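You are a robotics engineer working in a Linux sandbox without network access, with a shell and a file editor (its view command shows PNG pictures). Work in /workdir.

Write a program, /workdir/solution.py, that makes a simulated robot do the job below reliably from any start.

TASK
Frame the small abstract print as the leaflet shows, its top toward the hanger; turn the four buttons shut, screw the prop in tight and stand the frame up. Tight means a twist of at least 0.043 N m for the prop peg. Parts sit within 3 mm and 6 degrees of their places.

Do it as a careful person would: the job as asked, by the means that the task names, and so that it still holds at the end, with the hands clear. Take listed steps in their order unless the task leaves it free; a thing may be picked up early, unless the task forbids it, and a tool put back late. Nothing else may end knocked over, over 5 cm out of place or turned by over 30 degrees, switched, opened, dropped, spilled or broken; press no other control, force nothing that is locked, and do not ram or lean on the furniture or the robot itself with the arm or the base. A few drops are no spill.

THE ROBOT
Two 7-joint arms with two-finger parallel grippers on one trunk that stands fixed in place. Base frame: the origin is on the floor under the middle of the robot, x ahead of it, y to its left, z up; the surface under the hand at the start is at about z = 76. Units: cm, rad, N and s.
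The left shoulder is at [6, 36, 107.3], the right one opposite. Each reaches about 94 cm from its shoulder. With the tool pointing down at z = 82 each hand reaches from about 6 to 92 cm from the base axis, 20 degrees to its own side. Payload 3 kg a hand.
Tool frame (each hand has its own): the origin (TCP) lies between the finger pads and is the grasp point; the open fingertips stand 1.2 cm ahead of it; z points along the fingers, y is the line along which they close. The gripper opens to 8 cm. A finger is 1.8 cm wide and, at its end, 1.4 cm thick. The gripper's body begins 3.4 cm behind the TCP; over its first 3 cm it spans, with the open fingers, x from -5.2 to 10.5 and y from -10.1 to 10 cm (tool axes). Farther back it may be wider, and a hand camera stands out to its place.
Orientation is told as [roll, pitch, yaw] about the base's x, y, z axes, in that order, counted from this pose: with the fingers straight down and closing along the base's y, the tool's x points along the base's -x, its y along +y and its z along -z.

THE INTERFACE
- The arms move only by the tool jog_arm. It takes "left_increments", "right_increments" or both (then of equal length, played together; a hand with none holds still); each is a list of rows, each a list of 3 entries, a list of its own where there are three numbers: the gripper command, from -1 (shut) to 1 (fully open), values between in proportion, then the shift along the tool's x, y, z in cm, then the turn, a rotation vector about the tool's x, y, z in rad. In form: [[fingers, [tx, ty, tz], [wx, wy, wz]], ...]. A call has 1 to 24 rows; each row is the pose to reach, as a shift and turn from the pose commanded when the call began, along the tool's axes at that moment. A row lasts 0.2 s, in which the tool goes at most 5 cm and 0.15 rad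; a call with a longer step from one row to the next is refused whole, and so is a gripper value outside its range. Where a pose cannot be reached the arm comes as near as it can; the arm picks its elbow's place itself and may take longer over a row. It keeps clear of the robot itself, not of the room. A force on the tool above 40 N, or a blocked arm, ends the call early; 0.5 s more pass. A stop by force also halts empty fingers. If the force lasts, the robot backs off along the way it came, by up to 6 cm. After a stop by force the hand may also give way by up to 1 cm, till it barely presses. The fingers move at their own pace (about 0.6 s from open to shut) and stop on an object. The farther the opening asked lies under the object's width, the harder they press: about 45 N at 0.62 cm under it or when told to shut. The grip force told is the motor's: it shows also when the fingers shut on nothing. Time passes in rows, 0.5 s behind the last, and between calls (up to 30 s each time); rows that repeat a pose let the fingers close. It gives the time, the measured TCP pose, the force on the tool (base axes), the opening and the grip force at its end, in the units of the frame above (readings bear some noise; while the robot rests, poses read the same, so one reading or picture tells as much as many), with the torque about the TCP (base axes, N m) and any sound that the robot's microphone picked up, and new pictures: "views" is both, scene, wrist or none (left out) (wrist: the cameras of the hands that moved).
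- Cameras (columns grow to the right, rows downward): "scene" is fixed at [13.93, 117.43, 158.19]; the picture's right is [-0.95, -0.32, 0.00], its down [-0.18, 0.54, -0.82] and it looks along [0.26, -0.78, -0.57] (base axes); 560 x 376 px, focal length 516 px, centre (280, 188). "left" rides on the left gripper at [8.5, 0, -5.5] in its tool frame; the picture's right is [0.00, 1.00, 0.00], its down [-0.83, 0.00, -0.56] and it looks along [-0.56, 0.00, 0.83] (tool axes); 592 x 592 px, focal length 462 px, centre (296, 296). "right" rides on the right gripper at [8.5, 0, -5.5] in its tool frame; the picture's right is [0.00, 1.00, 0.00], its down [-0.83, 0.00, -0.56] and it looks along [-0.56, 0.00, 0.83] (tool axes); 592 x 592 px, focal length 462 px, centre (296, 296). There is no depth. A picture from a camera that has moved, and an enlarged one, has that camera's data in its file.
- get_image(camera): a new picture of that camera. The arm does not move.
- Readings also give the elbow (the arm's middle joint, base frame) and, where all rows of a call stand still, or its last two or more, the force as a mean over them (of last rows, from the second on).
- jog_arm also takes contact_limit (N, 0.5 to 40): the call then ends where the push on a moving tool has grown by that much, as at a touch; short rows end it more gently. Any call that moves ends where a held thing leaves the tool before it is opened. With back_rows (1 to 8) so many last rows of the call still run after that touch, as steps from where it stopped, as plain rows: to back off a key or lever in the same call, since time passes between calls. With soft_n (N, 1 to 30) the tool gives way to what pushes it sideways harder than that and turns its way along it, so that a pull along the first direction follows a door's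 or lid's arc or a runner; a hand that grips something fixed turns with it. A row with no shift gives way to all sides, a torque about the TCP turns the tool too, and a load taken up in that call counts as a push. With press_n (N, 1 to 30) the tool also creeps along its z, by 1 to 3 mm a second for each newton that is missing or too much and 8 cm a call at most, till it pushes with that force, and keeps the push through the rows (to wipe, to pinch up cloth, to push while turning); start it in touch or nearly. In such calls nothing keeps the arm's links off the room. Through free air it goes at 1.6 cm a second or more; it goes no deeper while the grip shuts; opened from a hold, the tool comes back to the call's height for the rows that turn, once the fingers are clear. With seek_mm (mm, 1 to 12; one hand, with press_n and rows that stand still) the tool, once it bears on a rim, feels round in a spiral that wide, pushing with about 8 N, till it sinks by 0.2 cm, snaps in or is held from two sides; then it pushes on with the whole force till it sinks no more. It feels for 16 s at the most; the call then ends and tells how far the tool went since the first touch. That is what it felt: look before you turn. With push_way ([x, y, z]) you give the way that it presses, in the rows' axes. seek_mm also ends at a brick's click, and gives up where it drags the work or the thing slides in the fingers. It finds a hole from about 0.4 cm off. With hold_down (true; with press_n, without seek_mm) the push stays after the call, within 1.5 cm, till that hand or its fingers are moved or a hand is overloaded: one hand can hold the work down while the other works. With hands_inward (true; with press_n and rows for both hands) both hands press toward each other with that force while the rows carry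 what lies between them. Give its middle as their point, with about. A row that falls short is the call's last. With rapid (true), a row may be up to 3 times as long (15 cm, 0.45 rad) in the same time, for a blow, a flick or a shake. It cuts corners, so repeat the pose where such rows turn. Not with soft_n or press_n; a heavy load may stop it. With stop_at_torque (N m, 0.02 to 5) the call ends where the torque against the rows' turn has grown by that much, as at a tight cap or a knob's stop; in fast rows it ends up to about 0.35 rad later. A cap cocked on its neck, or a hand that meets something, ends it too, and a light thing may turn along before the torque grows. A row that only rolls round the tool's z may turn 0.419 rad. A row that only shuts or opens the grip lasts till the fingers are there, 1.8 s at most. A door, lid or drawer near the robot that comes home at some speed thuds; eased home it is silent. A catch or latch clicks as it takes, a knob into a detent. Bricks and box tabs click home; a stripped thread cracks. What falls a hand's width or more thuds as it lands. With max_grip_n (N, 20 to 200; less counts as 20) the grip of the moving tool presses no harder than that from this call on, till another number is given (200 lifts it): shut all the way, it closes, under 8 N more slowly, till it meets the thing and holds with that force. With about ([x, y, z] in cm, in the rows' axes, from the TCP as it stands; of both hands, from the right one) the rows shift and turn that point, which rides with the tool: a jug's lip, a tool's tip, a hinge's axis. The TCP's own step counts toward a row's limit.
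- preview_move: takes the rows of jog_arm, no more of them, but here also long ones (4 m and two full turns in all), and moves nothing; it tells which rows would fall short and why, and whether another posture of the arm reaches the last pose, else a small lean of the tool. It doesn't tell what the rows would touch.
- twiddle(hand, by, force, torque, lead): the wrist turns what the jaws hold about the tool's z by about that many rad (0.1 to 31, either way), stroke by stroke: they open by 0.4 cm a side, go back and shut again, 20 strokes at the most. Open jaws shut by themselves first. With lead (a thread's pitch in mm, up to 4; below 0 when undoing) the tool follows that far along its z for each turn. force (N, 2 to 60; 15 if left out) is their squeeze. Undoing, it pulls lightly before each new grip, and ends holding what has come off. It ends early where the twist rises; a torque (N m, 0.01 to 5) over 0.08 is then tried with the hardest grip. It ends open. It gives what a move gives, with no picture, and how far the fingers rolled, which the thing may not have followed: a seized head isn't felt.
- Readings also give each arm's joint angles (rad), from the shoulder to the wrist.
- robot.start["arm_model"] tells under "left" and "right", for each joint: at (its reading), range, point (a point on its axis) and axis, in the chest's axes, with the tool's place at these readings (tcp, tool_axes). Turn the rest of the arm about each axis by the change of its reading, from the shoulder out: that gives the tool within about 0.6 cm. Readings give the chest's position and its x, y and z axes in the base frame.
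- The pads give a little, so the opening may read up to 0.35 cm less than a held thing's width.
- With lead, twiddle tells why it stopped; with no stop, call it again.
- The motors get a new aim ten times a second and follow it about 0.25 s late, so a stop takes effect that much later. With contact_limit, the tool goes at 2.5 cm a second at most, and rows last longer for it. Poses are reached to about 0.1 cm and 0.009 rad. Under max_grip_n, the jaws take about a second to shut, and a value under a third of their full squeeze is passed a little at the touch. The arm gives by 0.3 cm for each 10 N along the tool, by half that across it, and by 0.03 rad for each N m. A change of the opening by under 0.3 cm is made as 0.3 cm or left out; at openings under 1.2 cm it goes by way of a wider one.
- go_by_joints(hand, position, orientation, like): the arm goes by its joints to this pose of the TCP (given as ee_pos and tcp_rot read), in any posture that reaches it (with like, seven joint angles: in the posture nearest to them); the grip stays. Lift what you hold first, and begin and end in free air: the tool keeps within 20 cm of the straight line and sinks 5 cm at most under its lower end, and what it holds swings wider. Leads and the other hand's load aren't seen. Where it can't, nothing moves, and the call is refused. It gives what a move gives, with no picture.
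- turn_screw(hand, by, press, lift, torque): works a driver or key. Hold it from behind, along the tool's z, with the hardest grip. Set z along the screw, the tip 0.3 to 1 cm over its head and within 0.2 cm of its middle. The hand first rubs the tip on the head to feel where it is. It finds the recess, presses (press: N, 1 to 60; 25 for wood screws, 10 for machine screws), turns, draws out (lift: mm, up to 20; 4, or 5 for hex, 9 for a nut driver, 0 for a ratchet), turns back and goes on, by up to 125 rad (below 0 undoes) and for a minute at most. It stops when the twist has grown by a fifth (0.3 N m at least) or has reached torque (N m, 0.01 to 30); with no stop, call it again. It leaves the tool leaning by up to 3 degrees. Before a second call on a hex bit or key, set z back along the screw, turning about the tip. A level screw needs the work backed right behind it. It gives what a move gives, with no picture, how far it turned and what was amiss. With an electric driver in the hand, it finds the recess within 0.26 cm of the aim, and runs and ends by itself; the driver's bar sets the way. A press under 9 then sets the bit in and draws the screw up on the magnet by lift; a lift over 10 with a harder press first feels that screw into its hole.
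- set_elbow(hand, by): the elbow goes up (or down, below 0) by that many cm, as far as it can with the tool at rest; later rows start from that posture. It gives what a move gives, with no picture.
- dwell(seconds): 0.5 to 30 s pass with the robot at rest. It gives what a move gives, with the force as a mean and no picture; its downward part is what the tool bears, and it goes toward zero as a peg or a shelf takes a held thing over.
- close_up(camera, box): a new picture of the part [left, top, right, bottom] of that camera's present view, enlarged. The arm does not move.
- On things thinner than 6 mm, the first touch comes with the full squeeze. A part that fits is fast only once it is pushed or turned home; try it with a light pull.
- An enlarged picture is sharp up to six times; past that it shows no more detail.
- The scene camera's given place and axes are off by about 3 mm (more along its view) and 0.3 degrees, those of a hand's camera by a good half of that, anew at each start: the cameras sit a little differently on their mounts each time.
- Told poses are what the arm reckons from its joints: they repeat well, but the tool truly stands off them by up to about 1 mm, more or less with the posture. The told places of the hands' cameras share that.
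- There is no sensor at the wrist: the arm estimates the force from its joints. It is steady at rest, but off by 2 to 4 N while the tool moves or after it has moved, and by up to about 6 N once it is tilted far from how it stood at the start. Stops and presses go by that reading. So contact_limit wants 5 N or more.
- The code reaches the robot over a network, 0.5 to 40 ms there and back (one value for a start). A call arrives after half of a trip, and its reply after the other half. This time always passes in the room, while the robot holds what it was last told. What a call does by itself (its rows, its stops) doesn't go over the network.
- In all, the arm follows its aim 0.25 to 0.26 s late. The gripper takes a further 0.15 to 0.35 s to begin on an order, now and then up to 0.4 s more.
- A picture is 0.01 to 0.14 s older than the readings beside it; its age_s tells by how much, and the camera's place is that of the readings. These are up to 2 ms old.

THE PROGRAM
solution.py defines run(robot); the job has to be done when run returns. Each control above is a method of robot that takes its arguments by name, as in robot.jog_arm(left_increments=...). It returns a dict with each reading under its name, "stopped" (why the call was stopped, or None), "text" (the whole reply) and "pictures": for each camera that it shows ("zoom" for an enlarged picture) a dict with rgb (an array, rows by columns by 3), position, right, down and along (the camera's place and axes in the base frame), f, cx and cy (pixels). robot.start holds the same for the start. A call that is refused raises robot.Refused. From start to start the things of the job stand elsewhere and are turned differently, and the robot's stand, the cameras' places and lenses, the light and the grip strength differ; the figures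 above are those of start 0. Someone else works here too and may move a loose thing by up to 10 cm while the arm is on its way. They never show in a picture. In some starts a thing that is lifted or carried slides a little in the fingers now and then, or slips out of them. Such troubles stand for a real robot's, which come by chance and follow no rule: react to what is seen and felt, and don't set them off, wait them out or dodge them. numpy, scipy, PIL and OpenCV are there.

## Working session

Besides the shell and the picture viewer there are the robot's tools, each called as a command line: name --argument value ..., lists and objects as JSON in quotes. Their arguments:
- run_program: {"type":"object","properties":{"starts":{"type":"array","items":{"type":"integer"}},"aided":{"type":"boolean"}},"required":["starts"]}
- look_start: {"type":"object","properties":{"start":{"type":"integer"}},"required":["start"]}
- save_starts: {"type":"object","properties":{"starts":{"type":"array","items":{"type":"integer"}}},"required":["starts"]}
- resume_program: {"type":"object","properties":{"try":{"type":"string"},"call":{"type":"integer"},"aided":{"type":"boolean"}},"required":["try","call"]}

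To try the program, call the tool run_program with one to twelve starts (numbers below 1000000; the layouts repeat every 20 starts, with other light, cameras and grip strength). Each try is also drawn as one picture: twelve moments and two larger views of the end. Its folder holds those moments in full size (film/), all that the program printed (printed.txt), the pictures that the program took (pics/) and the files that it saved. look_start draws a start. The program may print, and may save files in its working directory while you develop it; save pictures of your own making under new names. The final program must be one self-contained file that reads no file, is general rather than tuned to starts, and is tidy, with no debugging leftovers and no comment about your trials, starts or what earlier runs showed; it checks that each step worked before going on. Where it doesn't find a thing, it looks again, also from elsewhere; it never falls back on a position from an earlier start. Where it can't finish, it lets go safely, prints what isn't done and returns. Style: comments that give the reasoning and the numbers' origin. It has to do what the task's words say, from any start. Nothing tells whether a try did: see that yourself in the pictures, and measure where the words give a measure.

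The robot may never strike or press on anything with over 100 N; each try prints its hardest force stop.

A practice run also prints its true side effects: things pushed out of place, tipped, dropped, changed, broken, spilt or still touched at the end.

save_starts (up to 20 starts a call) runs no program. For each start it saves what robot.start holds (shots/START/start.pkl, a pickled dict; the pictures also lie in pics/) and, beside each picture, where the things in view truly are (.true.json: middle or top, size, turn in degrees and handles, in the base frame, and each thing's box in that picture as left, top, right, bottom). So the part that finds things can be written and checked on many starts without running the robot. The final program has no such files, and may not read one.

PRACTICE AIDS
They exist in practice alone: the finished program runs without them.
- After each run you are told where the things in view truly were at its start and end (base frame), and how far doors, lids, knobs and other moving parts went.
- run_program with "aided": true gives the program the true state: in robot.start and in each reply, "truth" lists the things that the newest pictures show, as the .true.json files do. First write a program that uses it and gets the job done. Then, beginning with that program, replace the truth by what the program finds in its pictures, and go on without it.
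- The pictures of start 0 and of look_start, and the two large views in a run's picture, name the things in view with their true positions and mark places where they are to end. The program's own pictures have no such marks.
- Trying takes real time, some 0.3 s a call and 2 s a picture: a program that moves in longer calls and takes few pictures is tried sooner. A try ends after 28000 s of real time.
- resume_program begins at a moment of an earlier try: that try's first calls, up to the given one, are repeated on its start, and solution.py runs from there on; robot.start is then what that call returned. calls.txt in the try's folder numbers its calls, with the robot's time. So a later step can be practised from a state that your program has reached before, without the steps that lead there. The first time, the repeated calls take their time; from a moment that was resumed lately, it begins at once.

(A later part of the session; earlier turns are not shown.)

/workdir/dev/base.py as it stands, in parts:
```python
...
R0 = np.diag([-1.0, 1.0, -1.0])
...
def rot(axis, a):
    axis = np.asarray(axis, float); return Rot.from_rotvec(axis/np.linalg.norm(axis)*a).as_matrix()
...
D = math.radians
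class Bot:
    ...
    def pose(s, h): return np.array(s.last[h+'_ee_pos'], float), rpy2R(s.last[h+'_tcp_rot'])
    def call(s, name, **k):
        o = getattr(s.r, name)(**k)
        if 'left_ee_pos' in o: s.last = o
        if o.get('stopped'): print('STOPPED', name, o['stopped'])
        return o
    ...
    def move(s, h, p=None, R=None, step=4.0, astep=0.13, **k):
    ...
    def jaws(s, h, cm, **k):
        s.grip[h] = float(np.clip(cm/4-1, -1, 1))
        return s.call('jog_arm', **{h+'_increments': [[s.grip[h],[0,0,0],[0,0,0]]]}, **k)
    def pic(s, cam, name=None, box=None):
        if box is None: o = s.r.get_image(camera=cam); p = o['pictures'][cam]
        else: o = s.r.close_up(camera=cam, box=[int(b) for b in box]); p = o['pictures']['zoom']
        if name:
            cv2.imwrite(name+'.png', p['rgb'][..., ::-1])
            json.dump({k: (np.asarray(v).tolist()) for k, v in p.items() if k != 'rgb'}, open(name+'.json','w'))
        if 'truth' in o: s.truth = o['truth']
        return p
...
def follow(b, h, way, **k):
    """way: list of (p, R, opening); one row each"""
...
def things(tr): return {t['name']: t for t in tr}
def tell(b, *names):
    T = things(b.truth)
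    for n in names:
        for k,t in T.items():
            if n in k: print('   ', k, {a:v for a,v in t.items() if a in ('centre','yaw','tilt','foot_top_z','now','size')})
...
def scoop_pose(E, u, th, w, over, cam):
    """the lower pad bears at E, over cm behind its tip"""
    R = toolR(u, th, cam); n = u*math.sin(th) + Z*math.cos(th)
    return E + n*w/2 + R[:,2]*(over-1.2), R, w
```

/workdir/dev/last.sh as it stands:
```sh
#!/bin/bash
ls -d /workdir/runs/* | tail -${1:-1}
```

```bash
cd /workdir; R=$(dev/last.sh); head -14 $R/printed.txt | cut -c1-150;  python3 - <<EOF
import cv2,numpy as np
R='$R/'
ims=[]
for n in ['35_2','35_4','35_6','45_3','45_4','45_6','55_2','55_4','55_6','65_2','65_4','65_6']:
    i=cv2.imread(R+n+'.png')[::-1,::-1][0:260,150:450]
    i=cv2.resize((255*(i/255.)**0.6).astype(np.uint8),None,fx=1.3,fy=1.3,interpolation=cv2.INTER_CUBIC); cv2.putText(i,n,(4,14),0,0.5,(0,255,255),1); ims.append(i)
cv2.imwrite('pics/m.png',np.vstack([np.hstack(ims[k:k+3]) for k in range(0,12,3)]))
EOF
```

```text
35 wp 1.21 in [58.13, -13.93, 79.45] ([66.5, -13.5, 78.7], 0, [78.6, 78.9])
   cmd 1.76 open 1.77 0.4 [58.13, -13.91, 79.45] [1.5, 2.6, 1.6] ([66.6, -13.5, 78.8], 0, [78.6, 79.0])
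   cmd 1.41 open 1.38 0.2 [58.12, -13.91, 79.45] [1.4, 2.6, 1.6] ([66.8, -13.5, 78.8], 1, [78.6, 79.1])
   cmd 1.06 open 1.07 0.1 [58.12, -13.91, 79.45] [1.4, 2.6, 1.7] ([66.9, -13.5, 78.9], 1, [78.6, 79.2])
   cmd 0.71 open 0.91 23.5 [58.16, -13.9, 79.5] [-0.2, 3.1, 1.8] ([66.9, -13.5, 78.9], 1, [78.5, 79.3])
   cmd 0.36 open 0.91 23.8 [58.16, -13.9, 79.48] [0.3, 3.3, 1.9] ([66.9, -13.5, 78.9], 1, [78.5, 79.2])
   cmd 0.01 open 0.89 28.0 [58.15, -13.91, 79.52] [0.5, 3.7, 1.3] ([66.9, -13.5, 78.9], 1, [78.5, 79.3])
  short right [ 0.05 -0.02  0.3 ] 0.011
  short right [ 0.3  -0.01  0.27] 0.007
  short right [-0.23 -0.05 -0.59] 0.011
45 wp 1.62 in [58.23, -14.07, 79.47] ([66.3, -13.5, 78.7], 0, [78.6, 78.9])
   cmd 2.17 open 2.15 0.3 [58.22, -14.07, 79.47] [1.2, 2.8, 0.0] ([66.4, -13.5, 78.8], 0, [78.6, 78.9])
   cmd 1.82 open 1.85 0.3 [58.22, -14.08, 79.47] [1.2, 2.8, 0.0] ([66.6, -13.5, 78.8], 0, [78.6, 79.0])
   cmd 1.47 open 1.45 0.1 [58.22, -14.07, 79.47] [1.1, 2.8, 0.0] ([66.8, -13.4, 78.8], 0, [78.6, 79.0])
```

View /workdir/pics/m.png

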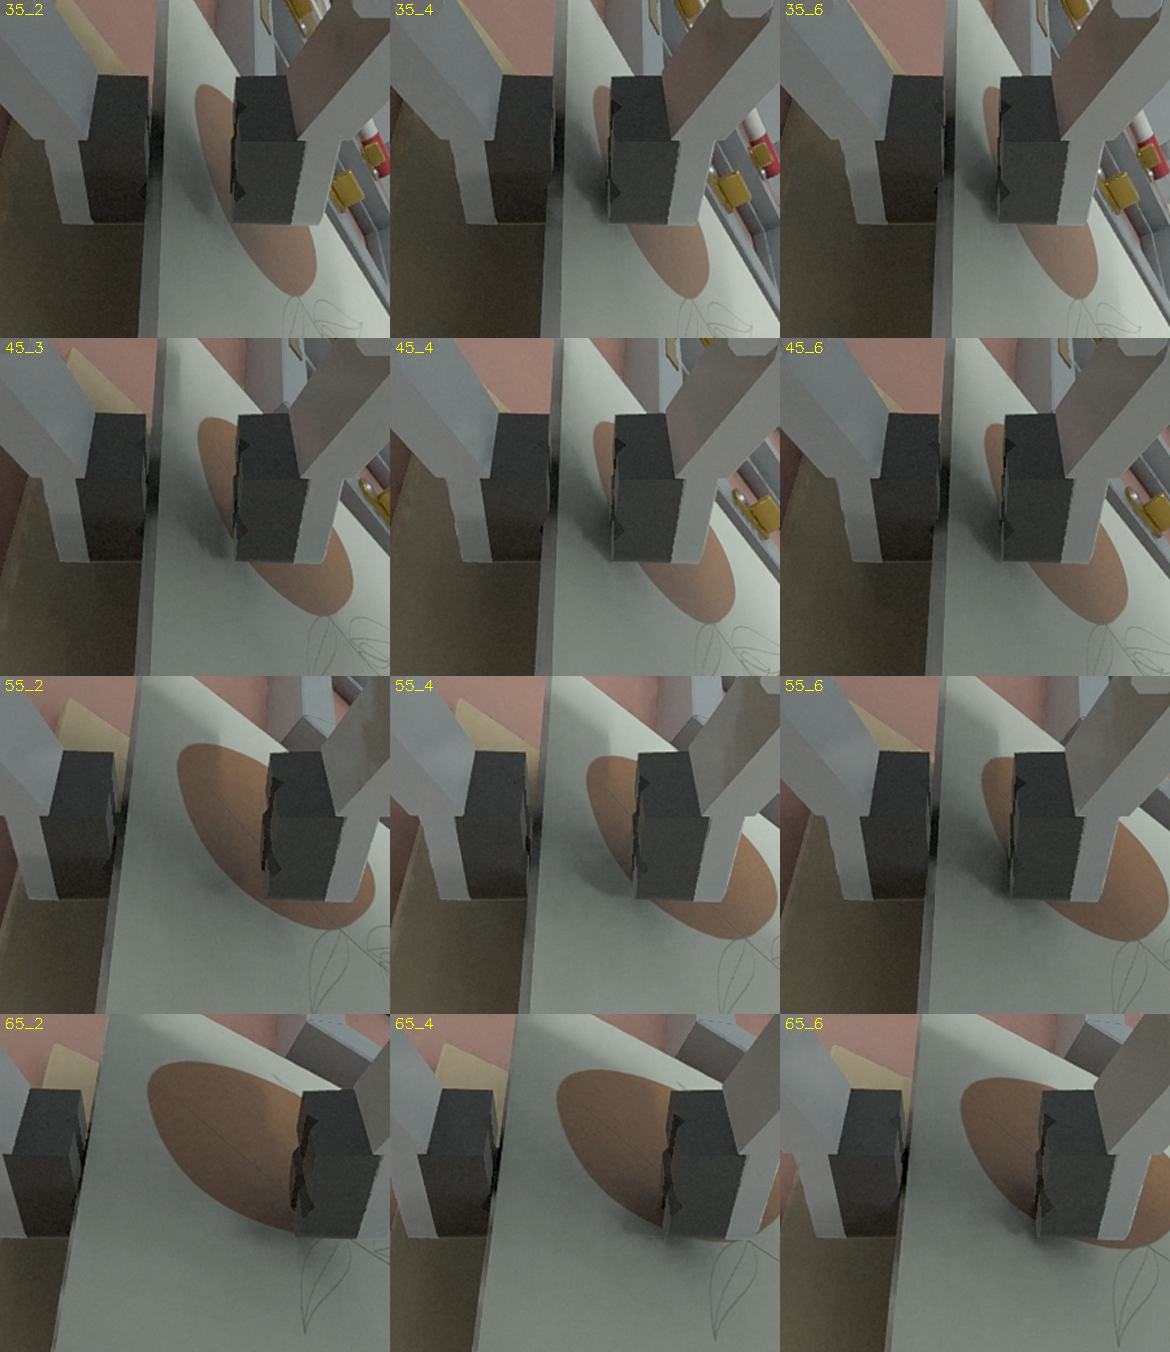

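```bash
cd /workdir; cat > dev/e5.py <<'EOF'
def pinch(b,h,name,th0,th1,ov,xoff=0,tag=''):
    cam=-X
    def short():
        t = things(b.truth).get(name); return (t['centre'], t['yaw'], t['tilt'], t['foot_top_z']) if t else None
    def snap(n):
        l=b.last; b.pic(h,tag+n); print(tag,n,l[h+'_ee_pos'],l[h+'_ft_force'],l[h+'_opening'],l[h+'_finger_force'],short())
    t = things(b.truth)[name]; c = np.array(t['centre']); c[2] = 78.6
    u = rot(Z, D(t['yaw']))@X
    E = c - u*6.35 + np.cross(Z,u)*xoff
    wd=lambda d: ov*math.tan(d)+0.3/math.cos(d)
    n=u*math.sin(th0)+Z*math.cos(th0)
    w0=wd(th0)+0.7
    p,R,w = scoop_pose(E-n*0.7,u,th0,w0,ov,cam)
    b.grip[h]=w0/4-1
    b.move(h,p+Z*8,R); b.move(h,p+Z*2,R); b.move(h,p+Z*0.3,R,step=0.5); b.move(h,p,R)
    snap('a')
    b.jaws(h,w0-0.6,max_grip_n=20); snap('a2')
    b.jaws(h,w0-1.2); snap('a3')
    b.jaws(h,0)
    snap('b')
    p,R=b.pose(h); E=p-n*b.last[h+'_opening']/2-R[:,2]*(ov-1.2); E[2]=78.6
    piv = c+u*5+np.cross(Z,u)*xoff; L=np.linalg.norm(piv-E)
    def at(s):
        al=th1*s; th=th0+(th1-th0)*s
        p,R,w=scoop_pose(piv+L*(-u*math.cos(al)+Z*math.sin(al)),u,th,wd(th-al),ov,cam)
        return p,R,0
    follow(b,h,[at(s) for s in np.linspace(0,0.3,7)[1:]]); snap('c')
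    follow(b,h,[at(s) for s in np.linspace(0.3,0.65,7)[1:]]); snap('d')
    follow(b,h,[at(s) for s in np.linspace(0.65,1,7)[1:]]); snap('e')
    b.jaws(h,0,max_grip_n=200)
    p,R=b.pose(h); b.move(h,p+Z*5,R,step=1); snap('f')
    p,R=b.pose(h); t=things(b.truth)[name]; print('in tool', np.round(R.T@(np.array(t['centre'])-p),2))
def run(robot):
    b = Bot(robot); b.truth = robot.start['truth']
    c=np.array(things(b.truth)['small abstract print']['centre'])
    deg={41:66,46:60,66:54}[round(c[0])]
    b.move('right',[50,-40,110],R0)
    b.move('left',c+[0,5,22],R0)
    pinch(b,'left','small abstract print',D(deg),D(42),1.2)
    b.call('dwell',seconds=10); b.pic('left'); tell(b,'small abstract print','frame')
EOF
cat dev/base.py dev/e5.py > solution.py
```

```text
(no output)
```

run_program --starts '[8,14,9]' --aided true

```text
start 8: the program ran to its end; ended at 37 s after 24 calls; force stops 0; side effects: fr print is still touched; picture: runs/010_start8/film.png
truly, at the start (base frame, cm): small photo frame middle [55.7, 5.1, 77.1], turned -89.0 degrees; small pane middle [41.5, 41.6, 78.7], turned -91.0 degrees; window mount middle [41.3, 25.6, 78.7], turned -91.0 degrees; small abstract print middle [40.8, -18.6, 78.7], turned -89.0 degrees; small backing board middle [41.2, -34.6, 79.2], turned 91.0 degrees; prop peg middle [53.7, -26.2, 80.7], turned -89.0 degrees; lower left turn button middle [49.5, 12.2, 78.6], turned to 0.0 degrees (shut 0.0, open 180.0); upper left turn button middle [60.0, 12.4, 78.6], turned to 0.0 degrees (shut 0.0, open 180.0); spray bottle trigger middle [57.4, 48.6, 98.5], turned to -0.0 degrees (shut 0.0, open 20.0); pane board middle [41.4, 33.6, 77.3], turned -91.0 degrees; spray bottle middle [58.0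, 45.0, 89.5], turned -80.0 degrees; dry-wipe marker middle [62.6, 34.6, 76.9], turned -108.0 degrees; lower right turn button middle [51.8, -2.1, 78.6], turned to 0.0 degrees (shut 0.0, open 180.0); upper right turn button middle [62.3, -1.9, 78.6], turned to 0.0 degrees (shut 0.0, open 180.0); marker cap middle [67.5, 33.0, 76.9], turned -108.0 degrees; print board middle [43.5, -26.5, 77.6], turned -89.0 degrees
truly, at the end (base frame, cm): small photo frame middle [55.7, 5.1, 77.1], turned -89.0 degrees; small pane middle [41.5, 41.6, 78.7], turned -91.0 degrees; window mount middle [41.3, 25.6, 78.7], turned -91.0 degrees; small abstract print middle [40.9, -19.9, 86.9], turned -89.0 degrees; small backing board middle [41.2, -34.6, 79.2], turned 91.0 degrees; prop peg middle [53.7, -26.2, 80.7], turned -89.0 degrees; print board middle [43.5, -26.5, 77.6], turned -89.0 degrees; lower right turn button middle [51.8, -2.1, 78.6], turned to 0.0 degrees (shut 0.0, open 180.0); upper right turn button middle [62.3, -1.9, 78.6], turned to 0.0 degrees (shut 0.0, open 180.0); lower left turn button middle [49.5, 12.2, 78.6], turned to 0.0 degrees (shut 0.0, open 180.0); checked cloth middle [64.9, -33.2, 76.6], its own corners [[71.4, -37.8, 76.5], [73.1, -40.6, 76.3], [73.6, -40.0, 76.1], [65.2, -32.1, 77.0]], 26% lying open; upper left turn button middle [60.0, 12.4, 78.6], turned to 0.0 degrees (shut 0.0, open 180.0); sand abstract print middle [75.6, -18.3, 76.0], its own corners [[61.4, -6.9, 76.0], [60.2, -27.9, 76.0], [89.8, -29.7, 76.0], [91.1, -8.7, 76.0]], 100% lying open; kitten print middle [75.8, -18.2, 76.1], its own corners [[61.6, -6.9, 76.1], [60.5, -27.9, 76.1], [90.1, -29.4, 76.1], [91.2, -8.5, 76.1]], 100% lying open; rust abstract print middle [76.1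, -18.1, 76.1], its own corners [[61.7, -6.9, 76.1], [60.7, -27.9, 76.1], [90.4, -29.2, 76.1], [91.4, -8.2, 76.1]], 100% lying open; left table drawer middle [49.7, 19.0, 67.1], slid to 0.0 (shut 0.0, open 34.0)
truly, parts that move: lower left turn button turns from 0 (shut) to 180 (open) degrees: 0 at the start, 0 to 0 on the way, 0 at the end; upper left turn button turns from 0 (shut) to 180 (open) degrees: 0 at the start, 0 to 0 on the way, 0 at the end; spray bottle trigger turns from 0 (shut) to 20 (open) degrees: -0 at the start, -0 to -0 on the way, -0 at the end; lower right turn button turns from 0 (shut) to 180 (open) degrees: 0 at the start, 0 to 0 on the way, 0 at the end; upper right turn button turns from 0 (shut) to 180 (open) degrees: 0 at the start, 0 to 0 on the way, 0 at the end; left table drawer slides from 0 (shut) to 340 (open) mm: 0 at the start, 0 to 0 on the way, 0 at the end
 a [40.69, -13.47, 79.2] [-1.4, 1.0, 2.3] 4.1 0.1 ([40.9, -18.6, 78.7], -89.0, 0, [78.6, 78.9])
 a2 [40.69, -13.53, 79.27] [-1.8, -0.6, 4.6] 3.55 1.3 ([40.9, -18.4, 78.7], -89.0, 0, [78.6, 78.9])
 a3 [40.69, -13.49, 79.32] [-1.8, -1.1, 3.0] 3.19 7.2 ([40.9, -18.3, 78.7], -89.0, 0, [78.6, 78.9])
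 b [40.73, -13.55, 79.42] [-1.9, 1.0, 5.1] 2.94 17.7 ([40.9, -18.5, 78.8], -89.0, 0, [78.6, 79.0])
 c [40.67, -13.18, 81.37] [-2.5, -0.5, 0.7] 1.61 16.3 ([40.8, -18.7, 79.7], -89.0, 11, [78.3, 81.2])
 d [40.7, -13.84, 84.04] [-1.5, -0.9, -1.3] 0.7 16.8 ([40.8, -19.3, 81.0], -89.0, 27, [77.9, 84.0])
 e [40.79, -15.24, 86.27] [-1.4, 1.8, -2.5] 0.25 16.4 ([40.9, -20.0, 82.0], -89.0, 42, [77.6, 86.3])
 f [40.79, -15.19, 91.24] [-1.6, -0.1, -2.1] 0.23 28.6 ([40.9, -19.9, 86.9], -89.0, 42, [82.5, 91.3])
in tool [-0.04  0.03  6.41]
    small abstract print {'centre': [40.9, -19.9, 86.9], 'size': [12.7, 17.8, 0.3], 'yaw': -89.0, 'tilt': 43, 'foot_top_z': [82.5, 91.3]}
    small photo frame {'centre': [55.7, 5.1, 77.1], 'size': [16.0, 21.1, 2.3], 'yaw': -89.0, 'tilt': 0, 'foot_top_z': [76.0, 78.3]}

start 14: the program crashed; ended at 0 s after 0 calls; force stops 0; side effects: none; picture: runs/010_start14/film.png
truly, at the start (base frame, cm): small photo frame middle [60.7, 6.4, 77.1], turned -95.0 degrees; small pane middle [45.9, 43.0, 78.7], turned -87.0 degrees; window mount middle [46.6, 27.0, 78.7], turned -87.0 degrees; small abstract print middle [47.1, -14.9, 78.8], turned -89.0 degrees; small backing board middle [47.5, -30.9, 79.3], turned 91.0 degrees; prop peg middle [59.9, -22.5, 80.8], turned -88.0 degrees; spray bottle trigger middle [62.4, 48.6, 98.5], turned to -0.0 degrees (shut 0.0, open 20.0); spray bottle middle [63.0, 45.0, 89.5], turned -80.0 degrees; dry-wipe marker middle [67.6, 34.6, 76.9], turned -108.0 degrees; marker cap middle [72.5, 33.0, 76.9], turned -108.0 degrees; pane board middle [46.3, 35.0, 77.3], turned -87.0 degrees; tumbler middle [78.0, 36.0, 80.6], turned -90.0 degrees; lower left turn button middle [55.3, 14.1, 78.6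], turned to 0.0 degrees (shut 0.0, open 180.0); upper left turn button middle [65.8, 13.2, 78.6], turned to 0.0 degrees (shut 0.0, open 180.0); print board middle [49.8, -22.8, 77.6], turned -89.0 degrees; checked cloth middle [69.8, -33.3, 76.6], its own corners [[76.4, -37.8, 76.5], [78.1, -40.7, 76.3], [78.7, -40.0, 76.1], [70.2, -32.2, 76.9]], 26% lying open
truly, at the end (base frame, cm): small photo frame middle [60.7, 6.4, 77.1], turned -95.0 degrees; small pane middle [45.9, 43.0, 78.7], turned -87.0 degrees; window mount middle [46.6, 27.0, 78.7], turned -87.0 degrees; small abstract print middle [47.1, -14.9, 78.8], turned -89.0 degrees; small backing board middle [47.5, -30.9, 79.3], turned 91.0 degrees; prop peg middle [59.9, -22.5, 80.8], turned -88.0 degrees; spray bottle trigger middle [62.4, 48.6, 98.5], turned to -0.0 degrees (shut 0.0, open 20.0); spray bottle middle [63.0, 45.0, 89.5], turned -80.0 degrees; dry-wipe marker middle [67.6, 34.6, 76.9], turned -108.0 degrees; marker cap middle [72.5, 33.0, 76.9], turned -108.0 degrees; pane board middle [46.3, 35.0, 77.3], turned -87.0 degrees; tumbler middle [78.0, 36.0, 80.6], turned -90.0 degrees; lower left turn button middle [55.3, 14.1, 78.6], turned to 0.0 degrees (shut 0.0, open 180.0); upper left turn button middle [65.8, 13.2, 78.6], turned to 0.0 degrees (shut 0.0, open 180.0); print board middle [49.8, -22.8, 77.6], turned -89.0 degrees; checked cloth middle [69.8, -33.3, 76.6], its own corners [[76.4, -37.8, 76.5], [78.1, -40.7, 76.3], [78.7, -40.0, 76.1], [70.2, -32.2, 76.9]], 26% lying open
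truly, parts that move: spray bottle trigger turns from 0 (shut) to 20 (open) degrees: -0 at the start, -0 to -0 on the way, -0 at the end; lower left turn button turns from 0 (shut) to 180 (open) degrees: 0 at the start, 0 to 0 on the way, 0 at the end; upper left turn button turns from 0 (shut) to 180 (open) degrees: 0 at the start, 0 to 0 on the way, 0 at the end
Traceback (most recent call last):
  File "solution.py", line 127, in run
    deg={41:66,46:60,66:54}[round(c[0])]
        ~~~~~~~~~~~~~~~~~~~^^^^^^^^^^^^^
KeyError: 47

start 9: the program ran to its end; ended at 31 s after 24 calls; force stops 1, the hardest at 47 N; side effects: none; picture: runs/010_start9/film.png
truly, at the start (base frame, cm): small photo frame middle [74.2, 5.7, 77.1], turned 87.0 degrees; small pane middle [66.0, 40.4, 78.7], turned -85.0 degrees; window mount middle [67.4, 24.5, 78.7], turned -85.0 degrees; small abstract print middle [66.4, -13.5, 78.7], turned -87.0 degrees; small backing board middle [67.4, -29.4, 79.2], turned 93.0 degrees; prop peg middle [79.6, -20.9, 80.7], turned -87.0 degrees; print board middle [69.4, -21.3, 77.6], turned -87.0 degrees; upper left turn button middle [69.3, -1.3, 78.6], turned to 0.0 degrees (shut 0.0, open 180.0); pane board middle [66.7, 32.4, 77.3], turned -85.0 degrees; upper right turn button middle [68.0, 13.2, 78.6], turned to 0.0 degrees (shut 0.0, open 180.0); right table drawer middle [74.7, -38.3, 67.1], slid to 0.0 (shut 0.0, open 34.0); checked cloth middle [89.8, -33.2, 76.6], its own corners [[96.4, -37.8, 76.5], [98.1, -40.6, 76.3], [98.6, -40.0, 76.1], [90.2, -32.1, 76.9]], 26% lying open; lower left turn button middle [79.8, -1.8, 78.6], turned to 0.0 degrees (shut 0.0, open 180.0); spray bottle trigger middle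 [82.4, 48.6, 98.5], turned to -0.0 degrees (shut 0.0, open 20.0)
truly, at the end (base frame, cm): small photo frame middle [74.4, 5.1, 77.1], turned 87.0 degrees; small pane middle [66.0, 40.4, 78.7], turned -85.0 degrees; window mount middle [67.4, 24.5, 78.7], turned -85.0 degrees; small abstract print middle [66.4, -13.8, 78.7], turned -89.0 degrees; small backing board middle [67.4, -29.5, 79.2], turned 93.0 degrees; prop peg middle [79.6, -20.9, 80.7], turned -87.0 degrees; upper left turn button middle [69.5, -1.8, 78.6], turned to 0.0 degrees (shut 0.0, open 180.0); print board middle [69.4, -21.3, 77.6], turned -87.0 degrees; upper right turn button middle [68.3, 12.7, 78.6], turned to 0.0 degrees (shut 0.0, open 180.0); lower right turn button middle [78.8, 12.1, 78.6], turned to 0.0 degrees (shut 0.0, open 180.0); checked cloth middle [89.8, -33.2, 76.6], its own corners [[96.4, -37.8, 76.5], [98.1, -40.6, 76.3], [98.6, -40.0, 76.1], [90.2, -32.1, 76.9]], 26% lying open; right table drawer middle [74.7, -38.3, 67.1], slid to 0.0 (shut 0.0, open 34.0); sand abstract print middle [100.6, -18.3, 76.0], its own corners [[86.4, -6.9, 76.0], [85.2, -27.9, 76.0], [114.8, -29.7, 76.0], [116.1, -8.7, 76.0]], 100% lying open; kitten print middle [100.8, -18.2, 76.1], its own corners [[86.6, -6.9, 76.1], [85.5, -27.9, 76.1], [115.1, -29.4, 76.1], [116.2, -8.5, 76.1]], 100% lying open; rust abstract print middle [101.1, -18.1, 76.1], its own corners [[86.7, -6.9, 76.1], [85.7, -27.9, 76.1], [115.4, -29.2, 76.1], [116.4, -8.3, 76.1]], 100% lying open; left table drawer middle [74.7, 19.0, 67.1], slid to 0.0 (shut 0.0, open 34.0)
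truly, parts that move: upper left turn button turns from 0 (shut) to 180 (open) degrees: 0 at the start, 0 to 0 on the way, 0 at the end; upper right turn button turns from 0 (shut) to 180 (open) degrees: 0 at the start, 0 to 0 on the way, 0 at the end; right table drawer slides from 0 (shut) to 340 (open) mm: 0 at the start, 0 to 0 on the way, 0 at the end; lower left turn button turns from 0 (shut) to 180 (open) degrees: 0 at the start, 0 to 0 on the way, 0 at the end; spray bottle trigger turns from 0 (shut) to 20 (open) degrees: -0 at the start, -0 to -0 on the way, -0 at the end; lower right turn button turns from 0 (shut) to 180 (open) degrees: 0 at the start, 0 to 0 on the way, 0 at the end; left table drawer slides from 0 (shut) to 340 (open) mm: 0 at the start, 0 to 0 on the way, 0 at the end
  short left [ 0.1  -0.11  1.15] 0.045
STOPPED jog_arm stopped in row 1 (left hand): the force on the tool passed its limit at 47 N (the readings are from after the stop); the commanded pose is now the measured one
  short left [0.39 0.22 1.37] 0.063
 a [66.49, -7.53, 80.4] [-0.6, 0.5, 0.8] 2.83 0.3 ([66.4, -12.5, 80.2], -89.0, 20, [77.8, 82.6])
 a2 [66.28, -7.84, 80.57] [-0.7, 0.6, 0.8] 2.32 0.1 ([66.2, -12.8, 80.3], -89.0, 20, [77.9, 82.7])
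 a3 [66.37, -7.78, 80.53] [-1.3, 0.3, 1.1] 1.81 0.1 ([66.3, -12.8, 80.3], -89.0, 19, [77.9, 82.6])
 b [66.28, -7.84, 80.58] [0.0, 1.0, 1.4] 0.07 0.1 ([66.3, -13.2, 79.5], -88.0, 9, [78.3, 80.8])
 c [66.23, -8.52, 81.37] [-2.4, 0.7, 2.5] 0.08 0.2 ([66.4, -13.8, 78.7], -89.0, 0, [78.6, 78.9])
 d [66.14, -9.32, 83.66] [-1.1, -0.4, 0.1] 0.08 0.1 ([66.4, -13.8, 78.7], -89.0, 0, [78.6, 78.9])
 e [66.26, -10.64, 85.87] [-0.9, -0.5, -0.2] 0.08 0.1 ([66.4, -13.8, 78.7], -89.0, 0, [78.6, 78.9])
 f [66.27, -10.64, 90.88] [-0.5, 1.3, -1.4] 0.08 0.1 ([66.4, -13.8, 78.7], -89.0, 0, [78.6, 78.9])
in tool [ 0.03  6.9  10.53]
    small abstract print {'centre': [66.4, -13.8, 78.7], 'size': [12.7, 17.8, 0.3], 'yaw': -89.0, 'tilt': 0, 'foot_top_z': [78.6, 78.9]}
    small photo frame {'centre': [74.4, 5.1, 77.1], 'size': [16.0, 21.1, 2.3], 'yaw': 87.0, 'tilt': 0, 'foot_top_z': [76.0, 78.3]}
```

```bash
cd /workdir; ls; ls dev runs; cat dev/base.py; cat dev/e5.py
```

```text
all_truth.txt
dev
pics
runs
shots
solution.py
start0
dev:
base.py
e1.py
e2.py
e3.py
e4.py
e5.py
last.sh
meas.py
mont.py

runs:
002_start0
003_start0
004_start0
005_start0
006_start9
007_start9
008_start0
009_start9
010_start14
010_start8
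010_start9
import math, time, json, pickle
import numpy as np, cv2
from scipy.spatial.transform import Rotation as Rot
R0 = np.diag([-1.0, 1.0, -1.0])
def rpy2R(rpy): return Rot.from_euler('xyz', rpy).as_matrix() @ R0
def R2rpy(R): return Rot.from_matrix(R @ R0).as_euler('xyz')
def rot(axis, a):
    axis = np.asarray(axis, float); return Rot.from_rotvec(axis/np.linalg.norm(axis)*a).as_matrix()
X,Y,Z = np.eye(3)
D = math.radians
class Bot:
    def __init__(s, robot):
        s.r = robot; s.last = robot.start; s.grip = {h: robot.start[h+'_opening']/4-1 for h in ('left','right')}; s.n=0
    def pose(s, h): return np.array(s.last[h+'_ee_pos'], float), rpy2R(s.last[h+'_tcp_rot'])
    def call(s, name, **k):
        o = getattr(s.r, name)(**k)
        if 'left_ee_pos' in o: s.last = o
        if o.get('stopped'): print('STOPPED', name, o['stopped'])
        return o
    def rows(s, h, p, R, step=4.0, astep=0.13, n=None):
        p0, Ra = s.pose(h)
        d = Ra.T @ (np.asarray(p, float) - p0); w = Rot.from_matrix(Ra.T @ R).as_rotvec()
        n = n or max(1, math.ceil(np.linalg.norm(d)/step), math.ceil(np.linalg.norm(w)/astep))
        return [[s.grip[h], (d*i/n).tolist(), (w*i/n).tolist()] for i in range(1, n+1)]
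    def move(s, h, p=None, R=None, step=4.0, astep=0.13, **k):
        p0, Ra = s.pose(h)
        p = p0 if p is None else p; R = Ra if R is None else R
        while True:
            rows = s.rows(h, p, R, step, astep)
            o = s.call('jog_arm', **{h+'_increments': rows[:24]}, **k)
            if len(rows) <= 24 or o['stopped']: break
        p1, R1 = s.pose(h)
        e = np.linalg.norm(p1-p); ea = np.linalg.norm(Rot.from_matrix(R1.T@R).as_rotvec())
        if e > 0.3 or ea > 0.03: print('  short', h, np.round(p1-p,2), round(ea,3))
        return o
    def jaws(s, h, cm, **k):
        s.grip[h] = float(np.clip(cm/4-1, -1, 1))
        return s.call('jog_arm', **{h+'_increments': [[s.grip[h],[0,0,0],[0,0,0]]]}, **k)
    def pic(s, cam, name=None, box=None):
        if box is None: o = s.r.get_image(camera=cam); p = o['pictures'][cam]
        else: o = s.r.close_up(camera=cam, box=[int(b) for b in box]); p = o['pictures']['zoom']
        if name:
            cv2.imwrite(name+'.png', p['rgb'][..., ::-1])
            json.dump({k: (np.asarray(v).tolist()) for k, v in p.items() if k != 'rgb'}, open(name+'.json','w'))
        if 'truth' in o: s.truth = o['truth']
        return p
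    def say(s, h, tag=''):
        l = s.last
        print(tag, h, 't', l['clock'], l[h+'_ee_pos'], l[h+'_tcp_rot'], 'F', l[h+'_ft_force'], 'T', l[h+'_torque'], 'open', l[h+'_opening'], l[h+'_finger_force'], 'q', l[h+'_joint angles'])
    def look(s, h, target, dist, direction, up_hint):
        """camera looks along direction at target; picture's down is toward up_hint"""
        a = np.asarray(direction, float); a /= np.linalg.norm(a)
        dn = np.asarray(up_hint, float); dn = dn - a*(dn@a); dn /= np.linalg.norm(dn)
        rt = np.cross(dn, a)
        C = np.array([[0,1,0],[-0.8274,0,-0.5616],[-0.5616,0,0.8274]]).T
        R = np.array([rt, dn, a]).T @ C.T
        p = np.asarray(target, float) - a*dist - R @ np.array([8.5,0,-5.5])
        return s.move(h, p, R)
def project(p, P):
    d = np.asarray(P, float) - np.asarray(p['position'])
    z = d @ np.asarray(p['along'])
    return np.stack([p['cx'] + p['f']*(d@np.asarray(p['right']))/z, p['cy'] + p['f']*(d@np.asarray(p['down']))/z], -1)
def zoom_at(b, cam, P, half, name):
    p = b.pic(cam); u = project(p, P)
    H, W = p['rgb'].shape[:2]
    u = np.clip(u, [half, half], [W-half, H-half])
    return b.pic(cam, name, [u[0]-half, u[1]-half, u[0]+half, u[1]+half])
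def follow(b, h, way, **k):
    """way: list of (p, R, opening); one row each"""
    for i in range(0, len(way), 24):
        p0, Ra = b.pose(h)
        rows = [[float(np.clip(w/4-1,-1,1)), (Ra.T@(np.asarray(p)-p0)).tolist(), Rot.from_matrix(Ra.T@R).as_rotvec().tolist()] for p,R,w in way[i:i+24]]
        o = b.call('jog_arm', **{h+'_increments': rows}, **k)
        b.grip[h] = rows[-1][0]
        if o['stopped']: break
    return o
def things(tr): return {t['name']: t for t in tr}
def tell(b, *names):
    T = things(b.truth)
    for n in names:
        for k,t in T.items():
            if n in k: print('   ', k, {a:v for a,v in t.items() if a in ('centre','yaw','tilt','foot_top_z','now','size')})
def toolR(u, th, cam):
    """tool z along u, pitched down by th; camera (tool x) on the side cam"""
    z = u*math.cos(th) - Z*math.sin(th)
    x = np.cross(Z, u); x = x if x@cam > 0 else -x
    return np.array([x, np.cross(z, x), z]).T
def scoop_pose(E, u, th, w, over, cam):
    """the lower pad bears at E, over cm behind its tip"""
    R = toolR(u, th, cam); n = u*math.sin(th) + Z*math.cos(th)
    return E + n*w/2 + R[:,2]*(over-1.2), R, w
def pinch(b,h,name,th0,th1,ov,xoff=0,tag=''):
    cam=-X
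    def short():
        t = things(b.truth).get(name); return (t['centre'], t['yaw'], t['tilt'], t['foot_top_z']) if t else None
    def snap(n):
        l=b.last; b.pic(h,tag+n); print(tag,n,l[h+'_ee_pos'],l[h+'_ft_force'],l[h+'_opening'],l[h+'_finger_force'],short())
    t = things(b.truth)[name]; c = np.array(t['centre']); c[2] = 78.6
    u = rot(Z, D(t['yaw']))@X
    E = c - u*6.35 + np.cross(Z,u)*xoff
    wd=lambda d: ov*math.tan(d)+0.3/math.cos(d)
    n=u*math.sin(th0)+Z*math.cos(th0)
    w0=wd(th0)+0.7
    p,R,w = scoop_pose(E-n*0.7,u,th0,w0,ov,cam)
    b.grip[h]=w0/4-1
    b.move(h,p+Z*8,R); b.move(h,p+Z*2,R); b.move(h,p+Z*0.3,R,step=0.5); b.move(h,p,R)
    snap('a')
    b.jaws(h,w0-0.6,max_grip_n=20); snap('a2')
    b.jaws(h,w0-1.2); snap('a3')
    b.jaws(h,0)
    snap('b')
    p,R=b.pose(h); E=p-n*b.last[h+'_opening']/2-R[:,2]*(ov-1.2); E[2]=78.6
    piv = c+u*5+np.cross(Z,u)*xoff; L=np.linalg.norm(piv-E)
    def at(s):
        al=th1*s; th=th0+(th1-th0)*s
        p,R,w=scoop_pose(piv+L*(-u*math.cos(al)+Z*math.sin(al)),u,th,wd(th-al),ov,cam)
        return p,R,0
    follow(b,h,[at(s) for s in np.linspace(0,0.3,7)[1:]]); snap('c')
    follow(b,h,[at(s) for s in np.linspace(0.3,0.65,7)[1:]]); snap('d')
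    follow(b,h,[at(s) for s in np.linspace(0.65,1,7)[1:]]); snap('e')
    b.jaws(h,0,max_grip_n=200)
    p,R=b.pose(h); b.move(h,p+Z*5,R,step=1); snap('f')
    p,R=b.pose(h); t=things(b.truth)[name]; print('in tool', np.round(R.T@(np.array(t['centre'])-p),2))
def run(robot):
    b = Bot(robot); b.truth = robot.start['truth']
    c=np.array(things(b.truth)['small abstract print']['centre'])
    deg={41:66,46:60,66:54}[round(c[0])]
    b.move('right',[50,-40,110],R0)
    b.move('left',c+[0,5,22],R0)
    pinch(b,'left','small abstract print',D(deg),D(42),1.2)
    b.call('dwell',seconds=10); b.pic('left'); tell(b,'small abstract print','frame')
```

View /workdir/start0/pics/000_scene.png

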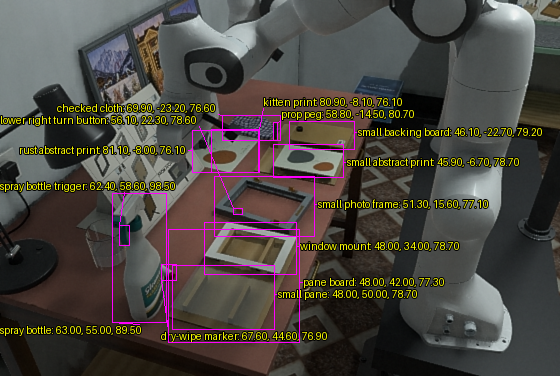

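```bash
cd /workdir; for d in runs/*; do echo $d: $(ls $d | tr '\n' ' '); done; cat shots/0/pics/*scene*.true.json | head -c 6000; ls shots/0/pics
```

```text
runs/002_start0: calls.txt film film.png frame.json frame.png framez0.json framez0.png framez1.json framez1.png framez2.json framez2.png framez3.json framez3.png leaf.json leaf.png leafz0.json leafz0.png leafz1.json leafz1.png leafz2.json leafz2.png leafz3.json leafz3.png paneboard.json paneboard.png pics printboard.json printboard.png printed.txt solution.py
runs/003_start0: boss_side.json boss_side.png boss_top.json boss_top.png calls.txt film film.png fing_open.json fing_open.png fing_shut.json fing_shut.png fing_side.json fing_side.png fr_corner.json fr_corner.png fr_corner2.json fr_corner2.png fr_corner3.json fr_corner3.png fr_front.json fr_front.png hand_side.json hand_side.png hand_side2.json hand_side2.png mount_corner.json mount_corner.png pane_front.json pane_front.png pb_side.json pb_side.png peg_side.json peg_side.png peg_top.json peg_top.png pics printed.txt solution.py
runs/004_start0: calls.txt film film.png pics printed.txt r_0.json r_0.png r_1.json r_1.png r_2.json r_2.png r_3.json r_3.png r_4.json r_4.png r_5.json r_5.png r_6.json r_6.png r_7.json r_7.png s_0.json s_0.png s_1.json s_1.png s_2.json s_2.png s_3.json s_3.png s_4.json s_4.png s_5.json s_5.png s_6.json s_6.png s_7.json s_7.png solution.py
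runs/005_start0: calls.txt film film.png l_42_1.json l_42_1.png l_42_2.json l_42_2.png l_42_3.json l_42_3.png l_46_1.json l_46_1.png l_46_2.json l_46_2.png l_46_3.json l_46_3.png l_50_1.json l_50_1.png l_50_2.json l_50_2.png l_50_3.json l_50_3.png l_54_1.json l_54_1.png l_54_2.json l_54_2.png l_54_3.json l_54_3.png pics printed.txt solution.py
runs/006_start9: calls.txt film film.png ount_0.json ount_0.png ount_2.json ount_2.png ount_4.json ount_4.png pane_0.json pane_0.png pane_2.json pane_2.png pane_4.json pane_4.png pics printed.txt rint_0.json rint_0.png rint_2.json rint_2.png rint_4.json rint_4.png solution.py
runs/007_start9: calls.txt film film.png pics printed.txt solution.py
runs/008_start0: a.json a.png b.json b.png c.json c.png calls.txt d.json d.png e.json e.png f.json f.png film film.png pics printed.txt sc.json sc.png solution.py
runs/009_start9: 35_1.json 35_1.png 35_2.json 35_2.png 35_3.json 35_3.png 35_4.json 35_4.png 35_5.json 35_5.png 35_6.json 35_6.png 45_1.json 45_1.png 45_2.json 45_2.png 45_3.json 45_3.png 45_4.json 45_4.png 45_5.json 45_5.png 45_6.json 45_6.png 55_1.json 55_1.png 55_2.json 55_2.png 55_3.json 55_3.png 55_4.json 55_4.png 55_5.json 55_5.png 55_6.json 55_6.png 65_1.json 65_1.png 65_2.json 65_2.png 65_3.json 65_3.png 65_4.json 65_4.png 65_5.json 65_5.png 65_6.json 65_6.png calls.txt film film.png pics printed.txt solution.py
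runs/010_start14: film film.png pics printed.txt solution.py
runs/010_start8: a.json a.png a2.json a2.png a3.json a3.png b.json b.png c.json c.png calls.txt d.json d.png e.json e.png f.json f.png film film.png pics printed.txt solution.py
runs/010_start9: a.json a.png a2.json a2.png a3.json a3.png b.json b.png c.json c.png calls.txt d.json d.png e.json e.png f.json f.png film film.png pics printed.txt solution.py
{"time_s": 0.0, "things": [{"name": "small photo frame", "centre": [51.3, 15.6, 77.1], "size": [16.0, 21.1, 2.3], "yaw": 83.0, "tilt": 0, "foot_top_z": [76.0, 78.3], "box": [214, 176, 314, 236]}, {"name": "small pane", "centre": [48.0, 50.0, 78.7], "size": [12.7, 17.8, 0.3], "yaw": -90.0, "tilt": 0, "foot_top_z": [78.6, 78.9], "box": [172, 265, 274, 329]}, {"name": "window mount", "centre": [48.0, 34.0, 78.7], "size": [12.7, 17.8, 0.3], "yaw": -90.0, "tilt": 0, "foot_top_z": [78.6, 78.9], "box": [204, 222, 296, 274]}, {"name": "small abstract print", "centre": [45.9, -6.7, 78.7], "size": [12.7, 17.8, 0.3], "yaw": -89.0, "tilt": 0, "foot_top_z": [78.6, 78.9], "box": [273, 144, 343, 177]}, {"name": "small backing board", "centre": [46.1, -22.7, 79.2], "size": [12.7, 17.8, 1.3], "yaw": 91.0, "tilt": 0, "foot_top_z": [78.6, 79.9], "box": [289, 121, 354, 149]}, {"name": "prop peg", "centre": [58.8, -14.5, 80.7], "size": [1.2, 1.2, 8.3], "yaw": -89.0, "tilt": 0, "foot_top_z": [76.6, 84.9], "box": [273, 122, 277, 140]}, {"name": "spray bottle trigger", "centre": [62.4, 58.6, 98.5], "handles": [[62.2, 59.3, 98.0]], "moves": "turns", "axis": [-0.98, -0.17, 0.0], "pivot": [62.4, 58.2, 100.8], "now": -0.0, "shut_open": [0.0, 20.0], "box": [119, 225, 129, 245]}, {"name": "spray bottle", "centre": [63.0, 55.0, 89.5], "size": [11.1, 5.8, 27.0], "yaw": -80.0, "tilt": 0, "foot_top_z":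 [76.0, 103.0], "box": [112, 193, 166, 322]}, {"name": "lower right turn button", "centre": [56.1, 22.3, 78.6], "handles": [[55.8, 22.3, 78.9]], "moves": "turns", "axis": [0.0, 0.0, 1.0], "pivot": [57.1, 22.1, 78.2], "now": 0.0, "shut_open": [0.0, 180.0], "box": [233, 208, 242, 214]}, {"name": "checked cloth", "centre": [69.9, -23.2, 76.6], "corners": [[78.1, -30.6, 76.3], [78.3, -17.7, 77.1], [61.5, -17.7, 76.9], [61.0, -25.1, 76.7]], "top_z": 78.2, "own_corners": [[76.4, -27.8, 76.5], [78.1, -30.6, 76.3], [78.7, -30.0, 76.1], [70.2, -22.1, 77.0]], "lies_open": 0.26, "box": [222, 115, 280, 140]}, {"name": "dry-wipe marker", "centre": [67.6, 44.6, 76.9], "size": [1.8, 1.8, 12.8], "yaw": -108.0, "tilt": 90, "foot_top_z": [75.8, 78.0], "box": [161, 264, 176, 280]}, {"name": "sand abstract print", "centre": [80.7, -8.3, 76.0], "corners": [[96.1, 1.3, 76.0], [66.5, 3.1, 76.0], [65.2, -17.9, 76.0], [94.9, -19.6, 76.0]], "top_z": 76.1, "own_corners": [[66.5, 3.1, 76.0], [65.2, -17.9, 76.0], [94.9, -19.6, 76.0], [96.1, 1.3, 76.0]], "lies_open": 1.0}, {"name": "kitten print", "centre": [80.9, -8.1, 76.1], "corners": [[96.2, 1.6, 76.1], [66.6, 3.1, 76.1], [65.5, -17.9, 76.1], [95.1, -19.4, 76.1]], "top_z": 76.1, "own_corners": [[66.6, 3.1, 76.1], [65.5, -17.9, 76.1], [95.1, -19.4, 76.1], [96.2, 1.6, 76.1]], "lies_open": 1.0, "box": [211, 129, 259, 172]}, {"name": "rust abstract print", "centre": [81.1, -8.0, 76.1], "corners": [[96.4, 1.8, 76.1], [66.7, 3.1, 76.1], [65.7, -17.9, 76.1], [95.4, -19.2, 76.1]], "top_z": 76.2, "own_corners": [[66.7, 3.1, 76.1], [65.7, -17.9, 76.1], [95.4, -19.2, 76.1], [96.4, 1.8, 76.1]], "lies_open": 1.0, "box": [192, 130, 258, 172]}, {"name": "pane board", "centre": [48.0, 42.0, 77.3], "size": [30.0, 19.0, 2.6], "yaw": -90.0, "tilt": 0, "foot_top_z":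 [76.0, 78.6], "box": [168, 229, 299, 342]}, {"name": "marker cap", "centre": [72.5, 43.0, 76.9], "size": [1.9, 2.2, 4.2], "yaw": -108.0, "tilt": 90, "foot_top_z": [75.7, 78.1]}]}000_left.json
000_left.png
000_left.true.json
000_right.json
000_right.png
000_right.true.json
000_scene.json
000_scene.png
000_scene.true.json
```

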